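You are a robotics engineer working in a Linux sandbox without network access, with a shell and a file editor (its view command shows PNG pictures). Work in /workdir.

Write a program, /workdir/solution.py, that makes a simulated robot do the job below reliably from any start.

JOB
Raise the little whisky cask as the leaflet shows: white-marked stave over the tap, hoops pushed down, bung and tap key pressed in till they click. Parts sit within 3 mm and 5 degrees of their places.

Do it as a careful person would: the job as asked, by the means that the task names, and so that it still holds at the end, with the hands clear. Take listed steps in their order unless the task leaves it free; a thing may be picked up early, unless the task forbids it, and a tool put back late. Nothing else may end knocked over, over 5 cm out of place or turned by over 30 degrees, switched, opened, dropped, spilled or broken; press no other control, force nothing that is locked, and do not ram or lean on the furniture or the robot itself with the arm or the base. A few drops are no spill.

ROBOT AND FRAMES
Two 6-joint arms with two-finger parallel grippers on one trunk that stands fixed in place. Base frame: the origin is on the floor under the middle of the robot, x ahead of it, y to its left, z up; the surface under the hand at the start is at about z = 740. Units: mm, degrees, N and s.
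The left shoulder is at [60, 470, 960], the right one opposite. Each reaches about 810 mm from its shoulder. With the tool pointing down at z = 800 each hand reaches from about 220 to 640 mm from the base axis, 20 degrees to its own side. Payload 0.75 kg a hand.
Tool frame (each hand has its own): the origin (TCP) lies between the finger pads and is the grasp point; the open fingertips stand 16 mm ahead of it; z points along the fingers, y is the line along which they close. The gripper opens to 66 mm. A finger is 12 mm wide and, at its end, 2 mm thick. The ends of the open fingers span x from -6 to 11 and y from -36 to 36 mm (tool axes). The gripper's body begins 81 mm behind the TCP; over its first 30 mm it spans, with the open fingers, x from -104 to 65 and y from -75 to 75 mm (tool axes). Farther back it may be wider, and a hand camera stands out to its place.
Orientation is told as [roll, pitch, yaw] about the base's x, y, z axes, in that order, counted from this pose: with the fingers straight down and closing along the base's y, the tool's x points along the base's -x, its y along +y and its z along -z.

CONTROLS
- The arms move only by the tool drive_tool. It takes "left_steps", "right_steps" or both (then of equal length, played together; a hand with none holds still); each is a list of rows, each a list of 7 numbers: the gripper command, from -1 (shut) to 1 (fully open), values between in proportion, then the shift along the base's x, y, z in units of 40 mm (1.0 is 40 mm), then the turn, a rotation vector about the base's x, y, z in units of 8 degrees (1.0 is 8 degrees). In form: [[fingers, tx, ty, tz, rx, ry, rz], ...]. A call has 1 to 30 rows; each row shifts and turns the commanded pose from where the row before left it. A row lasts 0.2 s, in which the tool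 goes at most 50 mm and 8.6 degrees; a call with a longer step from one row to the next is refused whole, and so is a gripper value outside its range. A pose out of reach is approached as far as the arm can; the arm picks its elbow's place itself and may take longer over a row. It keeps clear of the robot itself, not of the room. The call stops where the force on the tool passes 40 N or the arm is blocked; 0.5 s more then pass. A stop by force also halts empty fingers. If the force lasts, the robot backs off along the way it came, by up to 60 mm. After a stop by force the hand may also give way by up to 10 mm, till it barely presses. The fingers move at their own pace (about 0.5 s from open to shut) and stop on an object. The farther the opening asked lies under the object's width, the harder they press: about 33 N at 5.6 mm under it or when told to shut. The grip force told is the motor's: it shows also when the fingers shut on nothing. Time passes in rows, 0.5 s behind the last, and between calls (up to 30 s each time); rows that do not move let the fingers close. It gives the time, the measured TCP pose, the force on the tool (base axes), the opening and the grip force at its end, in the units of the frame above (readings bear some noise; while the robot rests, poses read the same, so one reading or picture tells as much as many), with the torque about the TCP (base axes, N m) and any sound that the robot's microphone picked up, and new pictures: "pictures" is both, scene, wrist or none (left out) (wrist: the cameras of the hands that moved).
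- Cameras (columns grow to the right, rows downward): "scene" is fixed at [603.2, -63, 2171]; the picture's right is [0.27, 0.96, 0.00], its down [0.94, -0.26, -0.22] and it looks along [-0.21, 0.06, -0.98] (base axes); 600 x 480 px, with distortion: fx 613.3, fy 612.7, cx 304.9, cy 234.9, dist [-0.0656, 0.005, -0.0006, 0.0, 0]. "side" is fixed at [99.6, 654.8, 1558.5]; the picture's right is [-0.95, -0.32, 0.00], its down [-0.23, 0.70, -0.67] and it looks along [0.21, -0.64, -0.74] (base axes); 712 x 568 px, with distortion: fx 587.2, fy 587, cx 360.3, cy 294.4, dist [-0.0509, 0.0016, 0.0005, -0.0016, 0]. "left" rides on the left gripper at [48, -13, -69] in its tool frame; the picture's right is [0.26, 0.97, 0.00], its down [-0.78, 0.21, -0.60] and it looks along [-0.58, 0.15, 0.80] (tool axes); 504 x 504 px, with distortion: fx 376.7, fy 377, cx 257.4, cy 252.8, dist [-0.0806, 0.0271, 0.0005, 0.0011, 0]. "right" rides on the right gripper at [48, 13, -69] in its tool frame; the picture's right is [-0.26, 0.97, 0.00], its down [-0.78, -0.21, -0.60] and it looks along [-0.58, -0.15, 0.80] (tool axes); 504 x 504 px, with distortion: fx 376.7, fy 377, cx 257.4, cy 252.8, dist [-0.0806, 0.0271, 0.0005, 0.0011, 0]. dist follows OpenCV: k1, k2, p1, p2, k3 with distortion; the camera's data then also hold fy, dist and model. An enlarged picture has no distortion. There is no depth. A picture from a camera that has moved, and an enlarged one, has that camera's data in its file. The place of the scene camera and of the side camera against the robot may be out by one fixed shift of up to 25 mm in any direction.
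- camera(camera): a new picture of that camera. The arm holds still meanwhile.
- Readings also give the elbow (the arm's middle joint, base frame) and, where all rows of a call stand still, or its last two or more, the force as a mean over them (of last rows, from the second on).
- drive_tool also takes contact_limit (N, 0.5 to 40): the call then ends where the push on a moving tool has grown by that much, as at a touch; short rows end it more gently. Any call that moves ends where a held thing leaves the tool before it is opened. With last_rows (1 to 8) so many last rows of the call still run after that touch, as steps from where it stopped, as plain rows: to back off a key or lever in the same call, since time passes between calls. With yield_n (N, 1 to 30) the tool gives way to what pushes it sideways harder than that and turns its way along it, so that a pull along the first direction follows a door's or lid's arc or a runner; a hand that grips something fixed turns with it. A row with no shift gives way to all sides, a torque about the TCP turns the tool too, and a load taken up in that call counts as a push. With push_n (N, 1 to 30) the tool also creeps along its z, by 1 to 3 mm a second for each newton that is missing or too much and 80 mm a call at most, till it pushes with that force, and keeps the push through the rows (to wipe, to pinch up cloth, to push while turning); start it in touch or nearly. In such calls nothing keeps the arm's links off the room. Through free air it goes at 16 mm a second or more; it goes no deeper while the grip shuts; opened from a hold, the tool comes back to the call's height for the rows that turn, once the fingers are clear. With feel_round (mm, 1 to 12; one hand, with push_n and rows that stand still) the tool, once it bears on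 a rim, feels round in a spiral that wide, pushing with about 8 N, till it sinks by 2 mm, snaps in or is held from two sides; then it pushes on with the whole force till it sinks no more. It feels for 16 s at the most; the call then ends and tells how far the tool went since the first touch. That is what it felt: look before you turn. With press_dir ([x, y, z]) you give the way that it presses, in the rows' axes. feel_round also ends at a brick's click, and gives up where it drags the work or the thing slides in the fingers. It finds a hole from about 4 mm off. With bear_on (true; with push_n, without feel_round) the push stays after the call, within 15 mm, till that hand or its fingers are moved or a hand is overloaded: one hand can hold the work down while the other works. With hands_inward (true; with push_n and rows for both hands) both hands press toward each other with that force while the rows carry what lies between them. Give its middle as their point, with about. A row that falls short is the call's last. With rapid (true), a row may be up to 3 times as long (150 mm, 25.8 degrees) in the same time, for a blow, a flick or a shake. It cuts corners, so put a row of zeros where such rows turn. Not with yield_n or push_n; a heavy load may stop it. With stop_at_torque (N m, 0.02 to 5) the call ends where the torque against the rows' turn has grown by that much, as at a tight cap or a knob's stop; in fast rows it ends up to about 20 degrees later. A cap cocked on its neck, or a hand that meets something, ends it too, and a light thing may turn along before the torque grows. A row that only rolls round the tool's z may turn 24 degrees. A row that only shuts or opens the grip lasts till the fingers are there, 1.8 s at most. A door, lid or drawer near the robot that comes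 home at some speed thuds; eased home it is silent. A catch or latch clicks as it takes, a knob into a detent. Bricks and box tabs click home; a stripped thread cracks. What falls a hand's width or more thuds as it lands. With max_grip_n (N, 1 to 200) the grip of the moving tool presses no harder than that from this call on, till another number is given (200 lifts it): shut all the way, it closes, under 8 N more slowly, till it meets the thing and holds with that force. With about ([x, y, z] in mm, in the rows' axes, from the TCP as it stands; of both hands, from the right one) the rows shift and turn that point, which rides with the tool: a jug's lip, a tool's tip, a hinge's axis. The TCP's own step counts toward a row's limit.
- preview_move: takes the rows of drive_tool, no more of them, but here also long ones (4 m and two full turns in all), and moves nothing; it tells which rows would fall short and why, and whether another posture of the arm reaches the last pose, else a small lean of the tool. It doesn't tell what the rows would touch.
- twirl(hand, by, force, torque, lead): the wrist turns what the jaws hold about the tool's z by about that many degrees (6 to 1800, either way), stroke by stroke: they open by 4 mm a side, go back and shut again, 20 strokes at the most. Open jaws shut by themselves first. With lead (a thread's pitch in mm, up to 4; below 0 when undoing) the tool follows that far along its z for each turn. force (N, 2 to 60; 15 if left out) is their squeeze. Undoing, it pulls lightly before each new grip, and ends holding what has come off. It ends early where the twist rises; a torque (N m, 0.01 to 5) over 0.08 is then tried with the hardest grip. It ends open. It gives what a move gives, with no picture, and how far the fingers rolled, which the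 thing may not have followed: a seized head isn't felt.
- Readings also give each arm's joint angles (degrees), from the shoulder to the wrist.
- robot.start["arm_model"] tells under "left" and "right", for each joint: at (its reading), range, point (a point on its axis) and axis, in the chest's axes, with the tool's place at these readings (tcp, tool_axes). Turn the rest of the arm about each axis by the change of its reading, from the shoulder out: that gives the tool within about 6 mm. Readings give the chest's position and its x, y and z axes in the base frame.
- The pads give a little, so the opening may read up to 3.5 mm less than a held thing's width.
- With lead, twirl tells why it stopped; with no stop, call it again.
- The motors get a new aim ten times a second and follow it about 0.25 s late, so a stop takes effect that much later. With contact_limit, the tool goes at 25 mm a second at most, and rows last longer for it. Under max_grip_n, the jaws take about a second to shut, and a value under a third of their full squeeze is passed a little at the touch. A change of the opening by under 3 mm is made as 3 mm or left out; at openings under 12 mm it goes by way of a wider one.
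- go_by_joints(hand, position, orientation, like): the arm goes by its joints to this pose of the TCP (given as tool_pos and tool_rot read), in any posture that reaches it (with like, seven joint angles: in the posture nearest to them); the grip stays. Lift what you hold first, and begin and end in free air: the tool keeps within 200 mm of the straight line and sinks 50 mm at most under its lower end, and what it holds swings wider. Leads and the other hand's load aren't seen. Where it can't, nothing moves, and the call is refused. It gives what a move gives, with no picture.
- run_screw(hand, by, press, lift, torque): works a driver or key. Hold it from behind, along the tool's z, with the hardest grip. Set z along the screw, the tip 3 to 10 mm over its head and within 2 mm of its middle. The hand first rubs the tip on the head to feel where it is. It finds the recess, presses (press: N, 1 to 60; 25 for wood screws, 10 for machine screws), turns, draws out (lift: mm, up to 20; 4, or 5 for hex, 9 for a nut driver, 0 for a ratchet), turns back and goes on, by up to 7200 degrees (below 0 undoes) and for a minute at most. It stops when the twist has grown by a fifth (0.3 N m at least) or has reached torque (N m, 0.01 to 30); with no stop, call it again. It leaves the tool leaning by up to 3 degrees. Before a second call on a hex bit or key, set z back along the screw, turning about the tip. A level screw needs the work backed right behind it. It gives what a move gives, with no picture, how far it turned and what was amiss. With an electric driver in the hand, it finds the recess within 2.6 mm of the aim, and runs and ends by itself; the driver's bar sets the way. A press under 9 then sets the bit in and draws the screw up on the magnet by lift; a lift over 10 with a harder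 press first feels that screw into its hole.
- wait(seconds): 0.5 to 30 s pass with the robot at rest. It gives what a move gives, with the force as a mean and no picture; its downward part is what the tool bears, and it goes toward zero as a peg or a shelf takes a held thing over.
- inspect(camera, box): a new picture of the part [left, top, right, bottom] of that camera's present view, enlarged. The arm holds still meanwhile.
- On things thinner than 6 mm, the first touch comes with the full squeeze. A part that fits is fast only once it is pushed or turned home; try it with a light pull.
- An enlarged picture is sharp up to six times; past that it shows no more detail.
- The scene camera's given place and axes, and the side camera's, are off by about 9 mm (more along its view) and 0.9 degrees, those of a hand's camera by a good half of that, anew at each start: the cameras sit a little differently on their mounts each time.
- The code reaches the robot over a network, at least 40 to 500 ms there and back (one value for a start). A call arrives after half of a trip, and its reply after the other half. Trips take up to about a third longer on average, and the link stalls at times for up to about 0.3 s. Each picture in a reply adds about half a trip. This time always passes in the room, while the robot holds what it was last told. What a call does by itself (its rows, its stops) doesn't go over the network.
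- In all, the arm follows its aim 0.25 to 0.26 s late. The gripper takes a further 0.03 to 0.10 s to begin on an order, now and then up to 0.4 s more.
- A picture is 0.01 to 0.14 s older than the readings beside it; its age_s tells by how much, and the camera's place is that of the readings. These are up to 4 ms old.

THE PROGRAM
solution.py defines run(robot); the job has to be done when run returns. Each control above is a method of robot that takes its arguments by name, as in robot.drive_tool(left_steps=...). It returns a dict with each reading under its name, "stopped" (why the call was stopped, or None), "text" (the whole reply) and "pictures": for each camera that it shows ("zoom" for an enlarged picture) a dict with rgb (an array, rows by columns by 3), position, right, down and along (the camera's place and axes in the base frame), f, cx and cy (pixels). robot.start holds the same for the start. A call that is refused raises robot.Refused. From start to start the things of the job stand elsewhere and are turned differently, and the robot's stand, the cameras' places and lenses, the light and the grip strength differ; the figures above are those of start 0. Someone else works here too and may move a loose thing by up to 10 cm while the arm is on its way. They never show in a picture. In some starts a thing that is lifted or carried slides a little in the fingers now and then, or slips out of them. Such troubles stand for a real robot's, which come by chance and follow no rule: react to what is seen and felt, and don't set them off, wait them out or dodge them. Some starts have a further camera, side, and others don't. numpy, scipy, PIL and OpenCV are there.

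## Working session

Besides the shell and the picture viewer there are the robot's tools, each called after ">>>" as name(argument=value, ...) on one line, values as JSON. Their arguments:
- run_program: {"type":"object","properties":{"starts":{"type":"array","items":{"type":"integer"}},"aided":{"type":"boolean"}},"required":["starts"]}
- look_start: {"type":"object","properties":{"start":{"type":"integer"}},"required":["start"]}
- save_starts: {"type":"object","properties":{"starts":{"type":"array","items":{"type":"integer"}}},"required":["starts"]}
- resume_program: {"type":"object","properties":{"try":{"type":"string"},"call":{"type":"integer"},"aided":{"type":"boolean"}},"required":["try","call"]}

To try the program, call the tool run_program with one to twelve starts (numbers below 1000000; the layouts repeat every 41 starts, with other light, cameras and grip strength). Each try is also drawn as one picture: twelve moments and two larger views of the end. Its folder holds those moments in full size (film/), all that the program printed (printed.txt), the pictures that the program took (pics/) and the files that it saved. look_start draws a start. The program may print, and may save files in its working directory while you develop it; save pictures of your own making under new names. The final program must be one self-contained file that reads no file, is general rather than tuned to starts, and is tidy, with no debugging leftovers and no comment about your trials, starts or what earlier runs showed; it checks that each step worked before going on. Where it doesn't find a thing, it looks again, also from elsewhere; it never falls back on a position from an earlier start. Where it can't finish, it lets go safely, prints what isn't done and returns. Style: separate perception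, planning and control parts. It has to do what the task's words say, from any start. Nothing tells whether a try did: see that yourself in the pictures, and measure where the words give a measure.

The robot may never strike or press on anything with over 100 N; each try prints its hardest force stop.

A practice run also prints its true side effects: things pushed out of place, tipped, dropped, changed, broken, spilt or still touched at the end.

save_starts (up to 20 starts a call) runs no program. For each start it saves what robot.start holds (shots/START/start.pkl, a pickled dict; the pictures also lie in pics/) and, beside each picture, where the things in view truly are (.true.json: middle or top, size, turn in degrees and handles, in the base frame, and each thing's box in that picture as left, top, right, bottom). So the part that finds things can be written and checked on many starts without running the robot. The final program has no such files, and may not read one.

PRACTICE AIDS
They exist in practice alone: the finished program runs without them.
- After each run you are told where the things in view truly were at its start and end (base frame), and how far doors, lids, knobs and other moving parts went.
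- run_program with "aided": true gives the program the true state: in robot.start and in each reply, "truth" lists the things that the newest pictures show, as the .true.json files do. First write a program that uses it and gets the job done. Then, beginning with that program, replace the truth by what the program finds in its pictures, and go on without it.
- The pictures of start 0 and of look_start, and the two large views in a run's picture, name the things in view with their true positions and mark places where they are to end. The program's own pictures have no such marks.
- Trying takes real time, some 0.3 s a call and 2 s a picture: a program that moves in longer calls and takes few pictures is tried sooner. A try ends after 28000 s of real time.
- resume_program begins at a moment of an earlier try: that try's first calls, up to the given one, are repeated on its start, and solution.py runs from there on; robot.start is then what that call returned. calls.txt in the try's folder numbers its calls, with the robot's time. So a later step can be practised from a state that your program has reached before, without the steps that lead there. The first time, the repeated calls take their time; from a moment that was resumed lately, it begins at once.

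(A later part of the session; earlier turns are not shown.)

View /workdir/tmp/a.png

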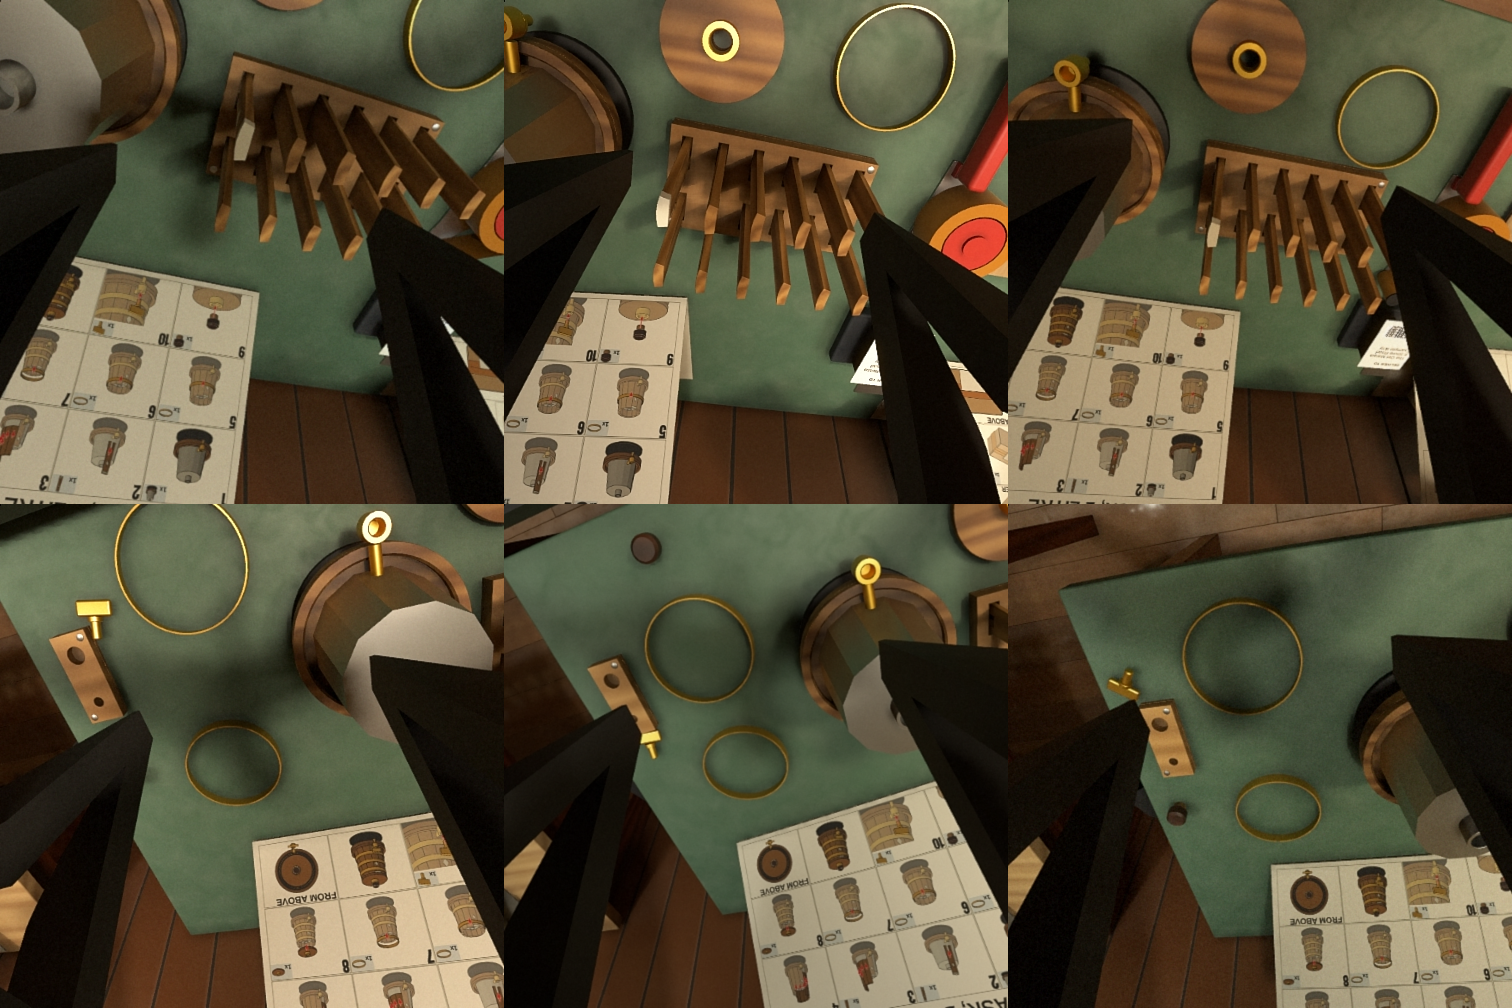

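```bash
cd /workdir && cat > solution.py <<'E'
def run(robot):
    print([k for k in robot.start])
    print(dir(robot))
    print(robot.start.get('truth'))
    for box in ([40,20,280,250],[50,40,150,140],[110,30,210,130],[170,20,270,120],[70,100,170,200],[130,90,230,190],[180,80,280,180],[100,160,200,260],[150,140,250,240],[260,130,380,260],[330,130,440,240],[260,240,380,360],[130,170,300,360]):
        r=robot.inspect(camera='scene',box=box)
    print(r['text'])
    print({k:v for k,v in r['pictures']['zoom'].items() if k!='rgb'}, r['pictures']['zoom']['rgb'].shape)
    r=robot.camera(camera='side')
E
```

```text
(no output)
```

>>> run_program(starts=[2], aided=true)

```text
start 2: the program ran to its end; ended at 1 s after 14 calls; force stops 0; side effects: none; picture: runs/004_start2/film.png
truly, at the start (base frame, mm): marked tap stave middle [411.0, 130.0, 815.0], turned 0.0 degrees; oak stave middle [475.0, 315.0, 815.0], turned 0.0 degrees; oak stave middle [475.0, 278.0, 815.0], turned 0.0 degrees; oak stave middle [475.0, 241.0, 815.0], turned 0.0 degrees; oak stave middle [475.0, 204.0, 815.0], turned 0.0 degrees; oak stave middle [475.0, 167.0, 815.0], turned 0.0 degrees; oak stave middle [475.0, 130.0, 815.0], turned 0.0 degrees; oak stave middle [411.0, 315.0, 815.0], turned 0.0 degrees; oak stave middle [411.0, 278.0, 815.0], turned 0.0 degrees; oak stave middle [411.0, 241.0, 815.0], turned 0.0 degrees; oak stave middle [411.0, 204.0, 815.0], turned 0.0 degrees; oak stave middle [411.0, 167.0, 815.0], turned 0.0 degrees; large hoop middle [359.0, -194.0, 747.0], turned 78.0 degrees; medium hoop middle [532.0, -196.0, 747.0], turned 21.0 degrees; small hoop middle [293.0, 317.0, 747.0], turned 0.0 degrees; cask lid middle [299.0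, 151.0, 757.0], turned 95.0 degrees
truly, at the end (base frame, mm): marked tap stave middle [411.0, 130.0, 815.0], turned 0.0 degrees; oak stave middle [475.0, 315.0, 815.0], turned 0.0 degrees; oak stave middle [475.0, 278.0, 815.0], turned 0.0 degrees; oak stave middle [475.0, 241.0, 815.0], turned 0.0 degrees; oak stave middle [475.0, 204.0, 815.0], turned 0.0 degrees; oak stave middle [475.0, 167.0, 815.0], turned 0.0 degrees; oak stave middle [475.0, 130.0, 815.0], turned 0.0 degrees; oak stave middle [411.0, 315.0, 815.0], turned 0.0 degrees; oak stave middle [411.0, 278.0, 815.0], turned 0.0 degrees; oak stave middle [411.0, 241.0, 815.0], turned 0.0 degrees; oak stave middle [411.0, 204.0, 815.0], turned 0.0 degrees; oak stave middle [411.0, 167.0, 815.0], turned 0.0 degrees; large hoop middle [359.0, -194.0, 747.0], turned 78.0 degrees; medium hoop middle [532.0, -196.0, 747.0], turned 21.0 degrees; small hoop middle [293.0, 317.0, 747.0], turned 0.0 degrees; cask lid middle [299.0, 151.0, 757.0], turned 95.0 degrees
marked tap stave', 'centre': [411.0, 130.0, 815.0], 'size': [34.0, 9.0, 140.0], 'yaw': 0.0, 'tilt': 0, 'foot_top_z': [745.0, 885.0]}, {'name': 'oak stave', 'centre': [475.0, 315.0, 815.0], 'size': [34.0, 9.0, 140.0], 'yaw': 0.0, 'tilt': 0, 'foot_top_z': [745.0, 885.0]}, {'name': 'oak stave', 'centre': [475.0, 278.0, 815.0], 'size': [34.0, 9.0, 140.0], 'yaw': 0.0, 'tilt': 0, 'foot_top_z': [745.0, 885.0]}, {'name': 'oak stave', 'centre': [475.0, 241.0, 815.0], 'size': [34.0, 9.0, 140.0], 'yaw': 0.0, 'tilt': 0, 'foot_top_z': [745.0, 885.0]}, {'name': 'oak stave', 'centre': [475.0, 204.0, 815.0], 'size': [34.0, 9.0, 140.0], 'yaw': 0.0, 'tilt': 0, 'foot_top_z': [745.0, 885.0]}, {'name': 'oak stave', 'centre': [475.0, 167.0, 815.0], 'size': [34.0, 9.0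, 140.0], 'yaw': 0.0, 'tilt': 0, 'foot_top_z': [745.0, 885.0]}, {'name': 'oak stave', 'centre': [475.0, 130.0, 815.0], 'size': [34.0, 9.0, 140.0], 'yaw': 0.0, 'tilt': 0, 'foot_top_z': [745.0, 885.0]}, {'name': 'oak stave', 'centre': [411.0, 315.0, 815.0], 'size': [34.0, 9.0, 140.0], 'yaw': 0.0, 'tilt': 0, 'foot_top_z': [745.0, 885.0]}, {'name': 'oak stave', 'centre': [411.0, 278.0, 815.0], 'size': [34.0, 9.0, 140.0], 'yaw': 0.0, 'tilt': 0, 'foot_top_z': [745.0, 885.0]}, {'name': 'oak stave', 'centre': [411.0, 241.0, 815.0], 'size': [34.0, 9.0, 140.0], 'yaw': 0.0, 'tilt': 0, 'foot_top_z': [745.0, 885.0]}, {'name': 'oak stave', 'centre': [411.0, 204.0, 815.0], 'size': [34.0, 9.0, 140.0], 'yaw': 0.0, 'tilt': 0, 'foot_top_z': [745.0, 885.0]}, {'name': 'oak stave', 'centre': [411.0, 167.0, 815.0], 'size': [34.0, 9.0, 140.0], 'yaw': 0.0, 'tilt': 0, 'foot_top_z': [745.0, 885.0]}, {'name': 'large hoop', 'centre': [359.0, -194.0, 747.0], 'size': [131.0, 131.0, 14.0], 'yaw': 78.0, 'tilt': 0, 'foot_top_z': [740.0, 754.0]}, {'name': 'medium hoop', 'centre': [532.0, -196.0, 747.0], 'size': [124.0, 124.0, 14.0], 'yaw': 21.0, 'tilt': 0, 'foot_top_z': [740.0, 754.0]}, {'name': 'small hoop', 'centre': [293.0, 317.0, 747.0], 'size': [117.0, 117.0, 14.0], 'yaw': 0.0, 'tilt': 0, 'foot_top_z': [740.0, 754.0]}, {'name': 'cask lid', 'centre': [299.0, 151.0, 757.0], 'size': [112.0, 112.0, 34.0], 'yaw': 95.0, 'tilt': 0, 'foot_top_z': [740.0, 774.0]}]
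2.49 times; it has an f, cx and cy of its own
{'position': array([  59.3,  740. , 1313.4]), 'right': array([-0.8995, -0.4369,  0.    ]), 'down': array([-0.2539,  0.5227, -0.8139]), 'along': array([ 0.3556, -0.7321, -0.5811]), 'f': 1398.0, 'cx': 526.3, 'cy': 163.0, 'age_s': 0.105} (479, 600, 3)
```

```bash
cd /workdir && ls runs/004_start2 runs/004_start2/*/; cut -c1-1500 runs/004_start2/printed.txt; cat runs/004_start2/calls.txt
```

```text
runs/004_start2:
calls.txt
film
film.png
pics
printed.txt
solution.py

runs/004_start2/film/:
00_0s.png
01_0s.png
02_0s.png
03_0s.png
04_0s.png
05_0s.png
06_1s.png
07_1s.png
08_1s.png
09_1s.png
10_1s.png
11_1s.png

runs/004_start2/pics/:
000_left.json
000_left.png
000_right.json
000_right.png
000_scene.json
000_scene.png
000_side.json
000_side.png
001_zoom.json
001_zoom.png
002_zoom.json
002_zoom.png
003_zoom.json
003_zoom.png
004_zoom.json
004_zoom.png
005_zoom.json
005_zoom.png
006_zoom.json
006_zoom.png
007_zoom.json
007_zoom.png
008_zoom.json
008_zoom.png
009_zoom.json
009_zoom.png
010_zoom.json
010_zoom.png
011_zoom.json
011_zoom.png
012_zoom.json
012_zoom.png
013_zoom.json
013_zoom.png
014_side.json
014_side.png
['stopped', 'text', 'time_s', 'left_tool_pos', 'left_tool_rot', 'left_ft_force', 'left_moment', 'left_gripper_width', 'left_gripper_force', 'left_joint angles', 'left_elbow', 'right_tool_pos', 'right_tool_rot', 'right_ft_force', 'right_moment', 'right_gripper_width', 'right_gripper_force', 'right_joint angles', 'right_elbow', 'chest position', 'chest axes', 'truth', 'pictures', 'arm_model']
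['Refused', '__class__', '__copy__', '__deepcopy__', '__delattr__', '__dict__', '__dir__', '__doc__', '__eq__', '__firstlineno__', '__format__', '__ge__', '__getattr__', '__getattribute__', '__getstate__', '__gt__', '__hash__', '__init__', '__init_subclass__', '__le__', '__lt__', '__module__', '__ne__', '__new__', '__reduce__', '__reduce_ex__', '__repr__', '__setattr__', '__sizeof__', '__static_attributes__', '__str__', '__subclasshook__', '__weakref__', '_answer', '_n', 'start']
[{'name': 'marked tap stave', 'centre': [411.0, 130.0, 815.0], 'size': [34.0, 9.0, 140.0], 'yaw': 0.0, 'tilt': 0, 'foot_top_z': [745.0, 885.0]}, {'name': 'oak stave', 'centre': [475.0, 315.0, 815.0], 'size': [34.0, 9.0, 140.0], 'yaw': 0.0, 'tilt': 0, 'foot_top_z': [745.0, 885.0]}, {'name': 'oak stave', 'centre': [475.0, 278.0, 815.0], 'size': [34.0, 9.0, 140.0], 'yaw': 0.0, 'tilt': 0, 'foot_top_z': [745.0, 885.0]}, {'name': 'oak stave', 'centre': [475.0, 241.0, 815.0], 'size': [34.0, 9.0, 140.0], 'yaw': 0.0, 'tilt': 0, 'foot_top_z': [745.0, 885.0]}, {'name': 'oak stave', 'centre': [475.0, 204.0, 815.0], 'size': [34.0, 9.0, 140.0], 'yaw': 0.0, 'tilt': 0, 'foot_top_z': [745.0, 885.0]}, {'name': 'oak stave', 'centre': [475.0, 167.0, 815.0], 'size': [34.0, 9.0, 140.0], 'yaw': 0.0, 'tilt': 0, 'foot_top_z': [745.0, 885.0]}, {'name': 'oak stave', 'centre': [475.0, 130.0, 815.0], 'size': [34.0, 9.0, 140.0], 'yaw': 0.0, 'tilt': 0, 'foot_top_z': [745.0, 885.0]}, {'name': 'oak stave', 'centre': [411.0, 315.0, 815.0], 'size': [34.0, 9.0, 140.0], 'yaw': 0.0, 'tilt': 0, 'foot_top_z': [745.0, 885.0]}, {'name': 'oak stave', 'centre': [411.0, 278.0, 815.0], 'size': [34.0, 9.0, 140.0], 'yaw': 0.0, 'tilt': 0, 'foot_top_z': [745.0, 885.0]}, {'name': 'oak stave', 'centre': [411.0, 241.0, 815.0], 'size': [34.0, 9.0,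 140.0], 'yaw': 0.0, 'tilt': 0, 'foot_top_z': [745.0, 885.0]}, {'name': 'oak stave', 'centre': [411.0, 204.0, 815.0], 'size': [34.0, 9.0, 140.0], 'yaw': 0.0, 'tilt': 0, 'foot_top_z': [7
2.49 times; it has an f, cx and cy of its own
{'position': array([  59.3,  740. , 1313.4]), 'right': array([-0.8995, -0.4369,  0.    ]), 'down': array([-0.2539,  0.5227, -0.8139]), 'along': array([ 0.3556, -0.7321, -0.5811]), 'f': 1398.0, 'cx': 526.3, 'cy': 163.0, 'age_s': 0.105} (479, 600, 3)
1 0.1 s inspect
2 0.1 s inspect
3 0.2 s inspect
4 0.3 s inspect
5 0.4 s inspect
6 0.5 s inspect
7 0.6 s inspect
8 0.7 s inspect
9 0.7 s inspect
10 0.8 s inspect
11 0.9 s inspect
12 1.0 s inspect
13 1.1 s inspect
14 1.2 s camera
```

```bash
cd /workdir && cat > tmp/grid.py <<'E'
import sys,cv2,numpy as np
out=sys.argv[1]; n=int(sys.argv[2]); size=int(sys.argv[3]); fs=sys.argv[4:]
ims=[]
for f in fs:
    i=cv2.imread(f); h,w=i.shape[:2]; s=size/max(h,w); i=cv2.resize(i,(int(w*s),int(h*s)),interpolation=cv2.INTER_AREA if s<1 else cv2.INTER_CUBIC)
    c=np.zeros((size,size,3),np.uint8); c[:i.shape[0],:i.shape[1]]=i
    cv2.putText(c,'/'.join(f.split('/')[-3::2])[:40] if f.count('/')>2 else f.split('/')[-1],(4,14),0,0.45,(0,255,255),1)
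    ims.append(c)
while len(ims)%n: ims.append(np.zeros_like(ims[0]))
cv2.imwrite(out,np.vstack([np.hstack(ims[i:i+n]) for i in range(0,len(ims),n)]))
E
python3 tmp/grid.py tmp/a.png 3 600 runs/004_start2/pics/00[1-6]_zoom.png; python3 tmp/grid.py tmp/b.png 3 600 runs/004_start2/pics/00[7-9]_zoom.png runs/004_start2/pics/01[0-2]_zoom.png
```

```text
(no output)
```

View /workdir/tmp/a.png

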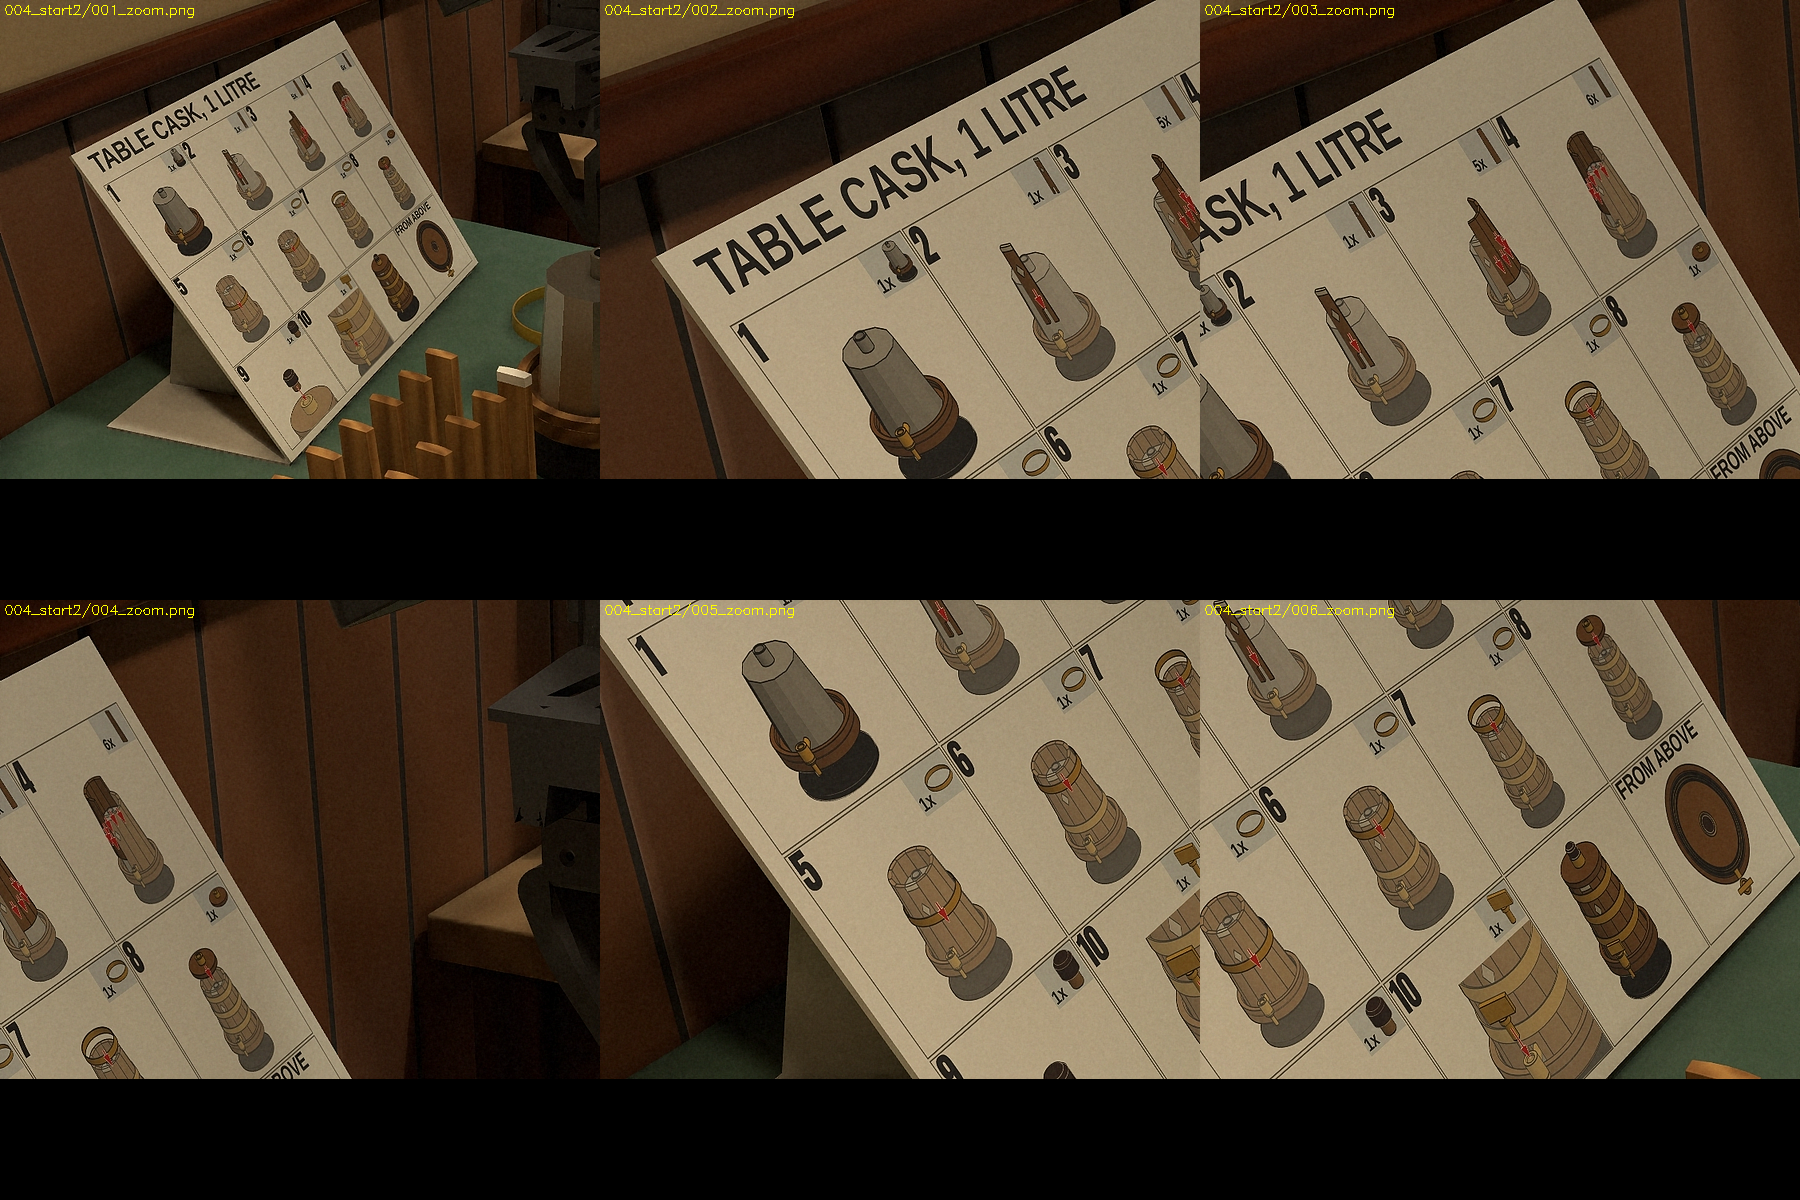

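View /workdir/tmp/b.png

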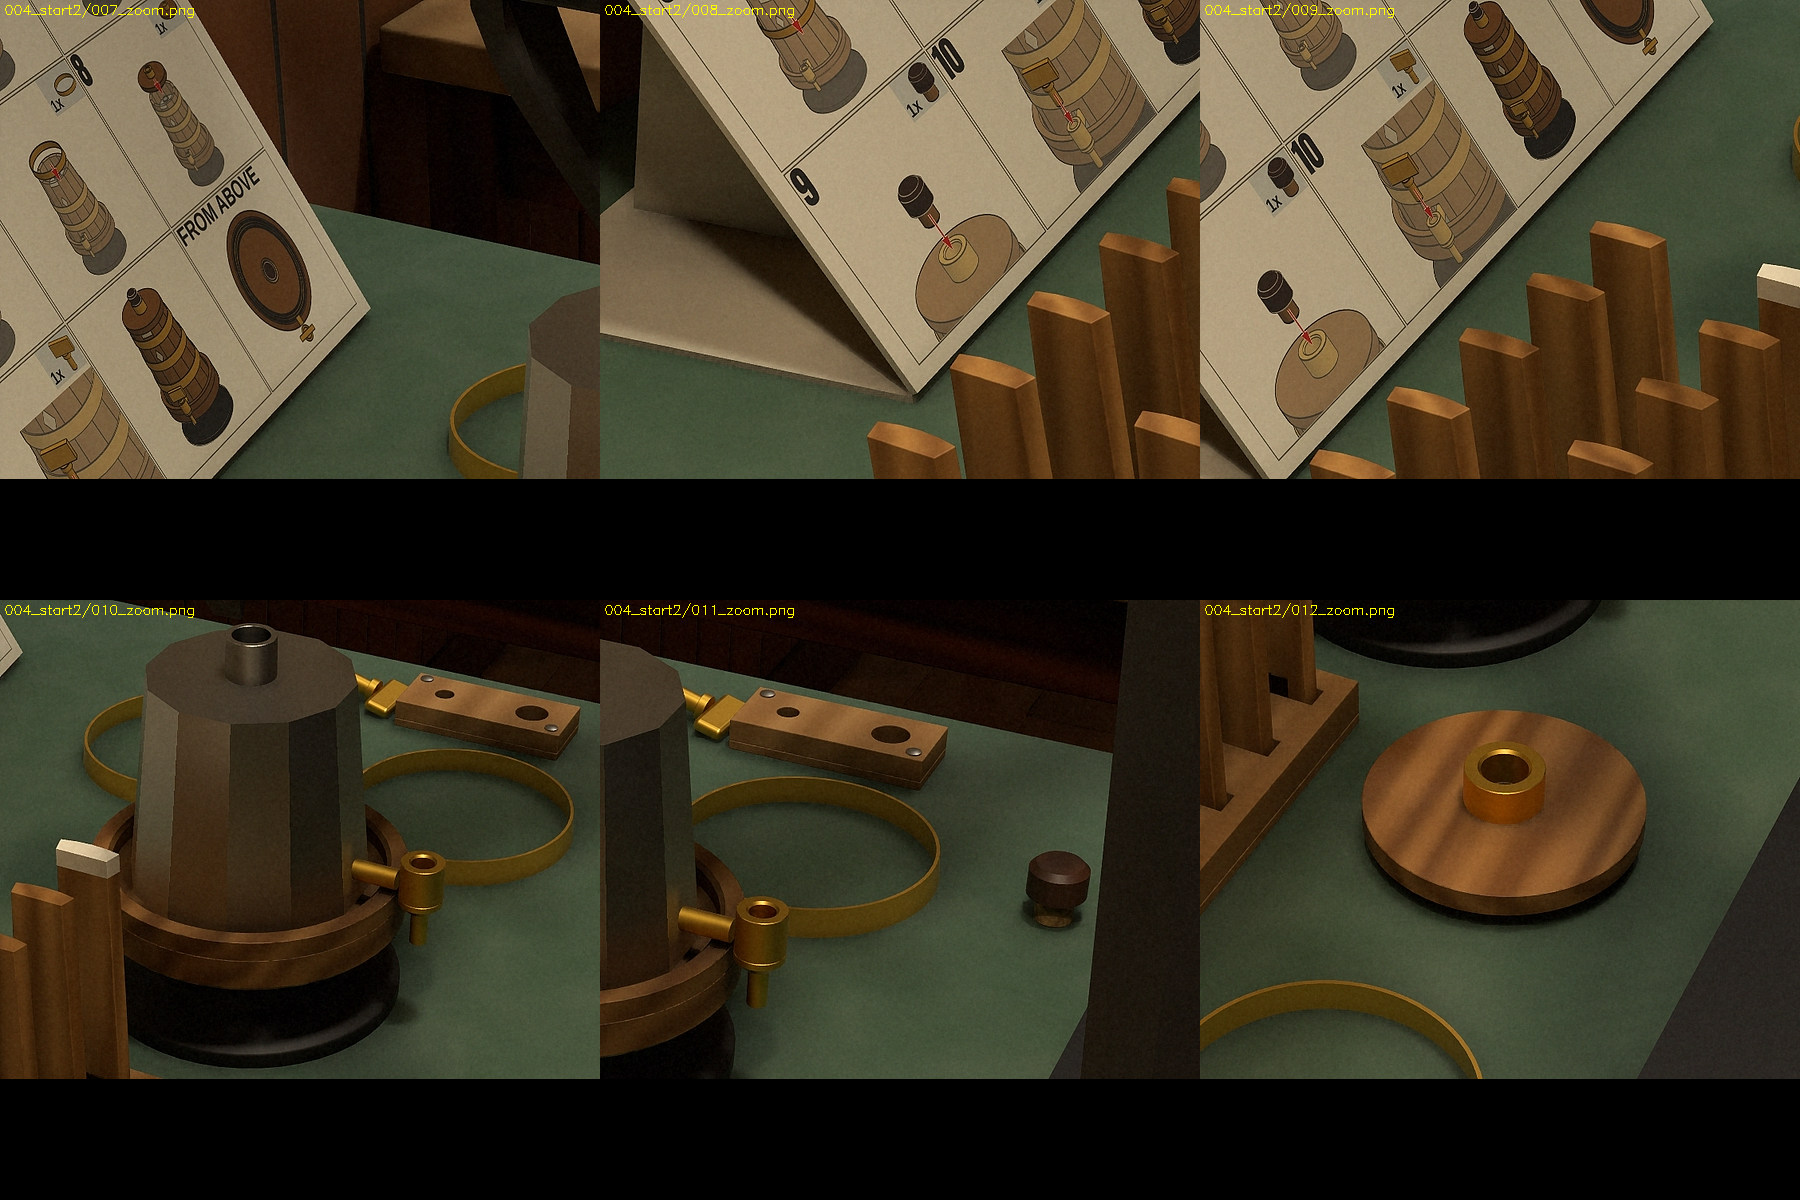

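```bash
cd /workdir
cat > solution.py <<'E'
import numpy as np, os, sys, time, pickle
from scipy.spatial.transform import Rotation as Ro
R0=np.diag([-1.,1,-1])
def Rof(rpy): return Ro.from_euler('xyz',rpy,degrees=True).as_matrix()@R0
def run(robot):
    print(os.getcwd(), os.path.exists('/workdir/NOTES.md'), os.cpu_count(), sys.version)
    r=robot.start
    def show(tag,r,h='left'):
        print(tag,r['time_s'],r[h+'_tool_pos'],r[h+'_tool_rot'],r[h+'_ft_force'],r[h+'_joint angles'],r[h+'_gripper_width'],r['stopped'])
    show('start',r)
    def mv(d,n=1,rot=(0,0,0),g=1,hold=0,**k):
        rows=[[g]+list(np.array(d)/40/n)+list(np.array(rot)/8/n)]*n+[[g,0,0,0,0,0,0]]*hold
        t=time.time()
        r=robot.drive_tool(left_steps=rows,**k); show(str((d,n,rot,round(time.time()-t,2))),r); return r
    r=mv((0,0,0)); print(r['text'])
    mv((0,0,0))
    mv((40,0,0),2); mv((0,0,0),3)
    mv((-40,0,0),2); mv((0,0,0),3)
    for i in range(8): mv((1,0,0))
    for i in range(8): mv((-1,0,0))
    for i in range(8): mv((0,1,0))
    for i in range(8): mv((0,-1,0))
    mv((0,0,-40),2); mv((0,0,0),3)
    for i in range(10): mv((0,0,1))
    for i in range(10): mv((0,0,-1))
    for i in range(6): mv((0,0,0),1,(1,0,0))
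    for i in range(6): mv((0,0,0),1,(-1,0,0))
    for i in range(4): mv((0,0,0),1,(0,0,1))
    for i in range(4): mv((0,0,0),1,(0,0,-1))
    r=robot.preview_move(left_steps=[[1,0,-15,0,0,0,0]]); print(r['text']); print([k for k in r])
    r=robot.go_by_joints(hand='left',position=[400,250,1000],orientation=[0,0,-30]); show('gbj',r); print(r['text'])
    mv((0,0,0),3)
    r=robot.go_by_joints(hand='left',position=[400,250,1000],orientation=[0,0,-30]); show('gbj',r)
    r=robot.wait(seconds=2); show('wait',r)
    mv((0,0,0),3)
E
```

```text
(no output)
```

>>> run_program(starts=[2])

```text
start 2: the program ran to its end; ended at 69 s after 86 calls; force stops 0; side effects: none; picture: runs/005_start2/film.png
truly, at the start (base frame, mm): marked tap stave middle [411.0, 130.0, 815.0], turned 0.0 degrees; oak stave middle [475.0, 315.0, 815.0], turned 0.0 degrees; oak stave middle [475.0, 278.0, 815.0], turned 0.0 degrees; oak stave middle [475.0, 241.0, 815.0], turned 0.0 degrees; oak stave middle [475.0, 204.0, 815.0], turned 0.0 degrees; oak stave middle [475.0, 167.0, 815.0], turned 0.0 degrees; oak stave middle [475.0, 130.0, 815.0], turned 0.0 degrees; oak stave middle [411.0, 315.0, 815.0], turned 0.0 degrees; oak stave middle [411.0, 278.0, 815.0], turned 0.0 degrees; oak stave middle [411.0, 241.0, 815.0], turned 0.0 degrees; oak stave middle [411.0, 204.0, 815.0], turned 0.0 degrees; oak stave middle [411.0, 167.0, 815.0], turned 0.0 degrees; large hoop middle [359.0, -194.0, 747.0], turned 78.0 degrees; medium hoop middle [532.0, -196.0, 747.0], turned 21.0 degrees; small hoop middle [293.0, 317.0, 747.0], turned 0.0 degrees; cask lid middle [299.0, 151.0, 757.0], turned 95.0 degrees
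truly, at the end (base frame, mm): marked tap stave middle [411.0, 130.0, 815.0], turned 0.0 degrees; oak stave middle [475.0, 315.0, 815.0], turned 0.0 degrees; oak stave middle [475.0, 278.0, 815.0], turned 0.0 degrees; oak stave middle [475.0, 241.0, 815.0], turned 0.0 degrees; oak stave middle [475.0, 204.0, 815.0], turned 0.0 degrees; oak stave middle [475.0, 167.0, 815.0], turned 0.0 degrees; oak stave middle [475.0, 130.0, 815.0], turned 0.0 degrees; oak stave middle [411.0, 315.0, 815.0], turned 0.0 degrees; oak stave middle [411.0, 278.0, 815.0], turned 0.0 degrees; oak stave middle [411.0, 241.0, 815.0], turned 0.0 degrees; oak stave middle [411.0, 204.0, 815.0], turned 0.0 degrees; oak stave middle [411.0, 167.0, 815.0], turned 0.0 degrees; large hoop middle [359.0, -194.0, 747.0], turned 78.0 degrees; medium hoop middle [532.0, -196.0, 747.0], turned 21.0 degrees; small hoop middle [293.0, 317.0, 747.0], turned 0.0 degrees; cask lid middle [299.0, 151.0, 757.0], turned 95.0 degrees
5, 177.0, 1018.3] [1.0, 0.9, 1.6] [2.8, -2.2, -0.5] [50.0, 5.7, 0.0, 90.9, 0.1, 84.8, 51.4] 65.9 None
((0, 0, 0), 1, (0, 0, 1), 0.43) 58.3 [305.5, 177.0, 1018.3] [1.0, 0.9, 2.7] [2.9, -3.0, 0.1] [50.0, 5.7, 0.0, 90.9, 0.1, 84.8, 52.6] 65.9 None
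((0, 0, 0), 1, (0, 0, 1), 0.83) 59.1 [305.3, 177.2, 1018.3] [1.1, 0.9, 3.6] [2.6, -4.0, 0.8] [50.0, 5.7, 0.0, 90.9, 0.1, 84.8, 53.5] 65.9 None
((0, 0, 0), 1, (0, 0, -1), 0.46) 59.8 [305.3, 177.2, 1018.3] [1.1, 0.9, 3.2] [1.4, -2.3, 0.1] [50.0, 5.7, 0.0, 90.9, 0.1, 84.8, 53.1] 65.9 None
((0, 0, 0), 1, (0, 0, -1), 0.48) 60.6 [305.3, 177.2, 1018.3] [1.0, 0.9, 2.2] [1.6, -1.7, -1.7] [50.0, 5.7, 0.0, 90.9, 0.1, 84.8, 52.1] 65.9 None
((0, 0, 0), 1, (0, 0, -1), 0.48) 61.3 [305.3, 177.2, 1018.3] [1.0, 1.0, 1.1] [0.9, -1.3, -0.7] [50.0, 5.7, 0.0, 90.9, 0.1, 84.8, 51.0] 65.9 None
((0, 0, 0), 1, (0, 0, -1), 0.51) 62.1 [305.3, 177.2, 1018.3] [1.0, 1.0, 0.3] [1.8, -2.7, -0.8] [50.0, 5.7, 0.0, 90.9, 0.1, 84.8, 50.2] 65.9 None
left hand would fall short: row 1 (row 1: the arm would meet the other arm; short by 458.0 mm and 0.0 degrees; no clear posture reaches the last pose from here)
['stopped', 'text', 'left hand would fall short', 'pictures']
gbj 63.5 [396.0, 251.4, 994.4] [0.1, 1.1, -30.1] [-3.2, 1.7, -0.9] [33.1, 9.7, 0.0, 90.1, 0.0, 81.3, 3.0] 65.9 None
time_s: 63.5
left_tool_pos: [396.0, 251.4, 994.4]
left_tool_rot: [0.1, 1.1, -30.1]
left_ft_force: [-3.2, 1.7, -0.9]
left_moment: [0.09, 0.1, 0.03]
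left_gripper_width: 65.9
left_gripper_force: 0.0
left_joint angles: [33.1, 9.7, 0.0, 90.1, 0.0, 81.3, 3.0]
left_elbow: [152.2, 410.0, 1245.9]
right_tool_pos: [277.8, -78.8, 1104.7]
right_tool_rot: [-0.9, 0.5, 0.2]
right_ft_force: [1.0, -0.5, 0.3]
right_moment: [0.07, 0.0, 0.0]
right_gripper_width: 65.9
right_gripper_force: 0.0
right_joint angles: [60.9, 21.1, 0.0, 52.2, 0.0, 107.7, 60.6]
right_elbow: [139.8, -327.0, 1218.2]
chest position: [0.1, -0.0, 960.0]
chest axes: [[1.0, 0.0, 0.0], [0.0, 1.0, 0.0], [0.0, 0.0, 1.0]]
((0, 0, 0), 3, (0, 0, 0), 0.99) 64.7 [396.1, 251.3, 994.4] [0.1, 1.1, -30.1] [-3.2, 1.6, -0.7] [33.1, 9.8, 0.0, 90.1, 0.0, 81.3, 2.9] 65.9 None
gbj 65.4 [396.1, 251.3, 994.4] [0.1, 1.1, -30.1] [-3.9, 1.6, -1.0] [33.1, 9.8, 0.0, 90.1, 0.0, 81.3, 2.9] 65.9 None
wait 68.0 [396.1, 251.3, 994.4] [0.1, 1.1, -30.1] [-2.9, 2.8, -0.7] [33.1, 9.8, 0.0, 90.1, 0.0, 81.3, 2.9] 65.9 None
((0, 0, 0), 3, (0, 0, 0), 0.7) 69.1 [396.1, 251.3, 994.4] [0.1, 1.1, -30.1] [-4.3, 2.2, -0.5] [33.1, 9.8, 0.0, 90.1, 0.0, 81.3, 2.9] 65.9 None
```

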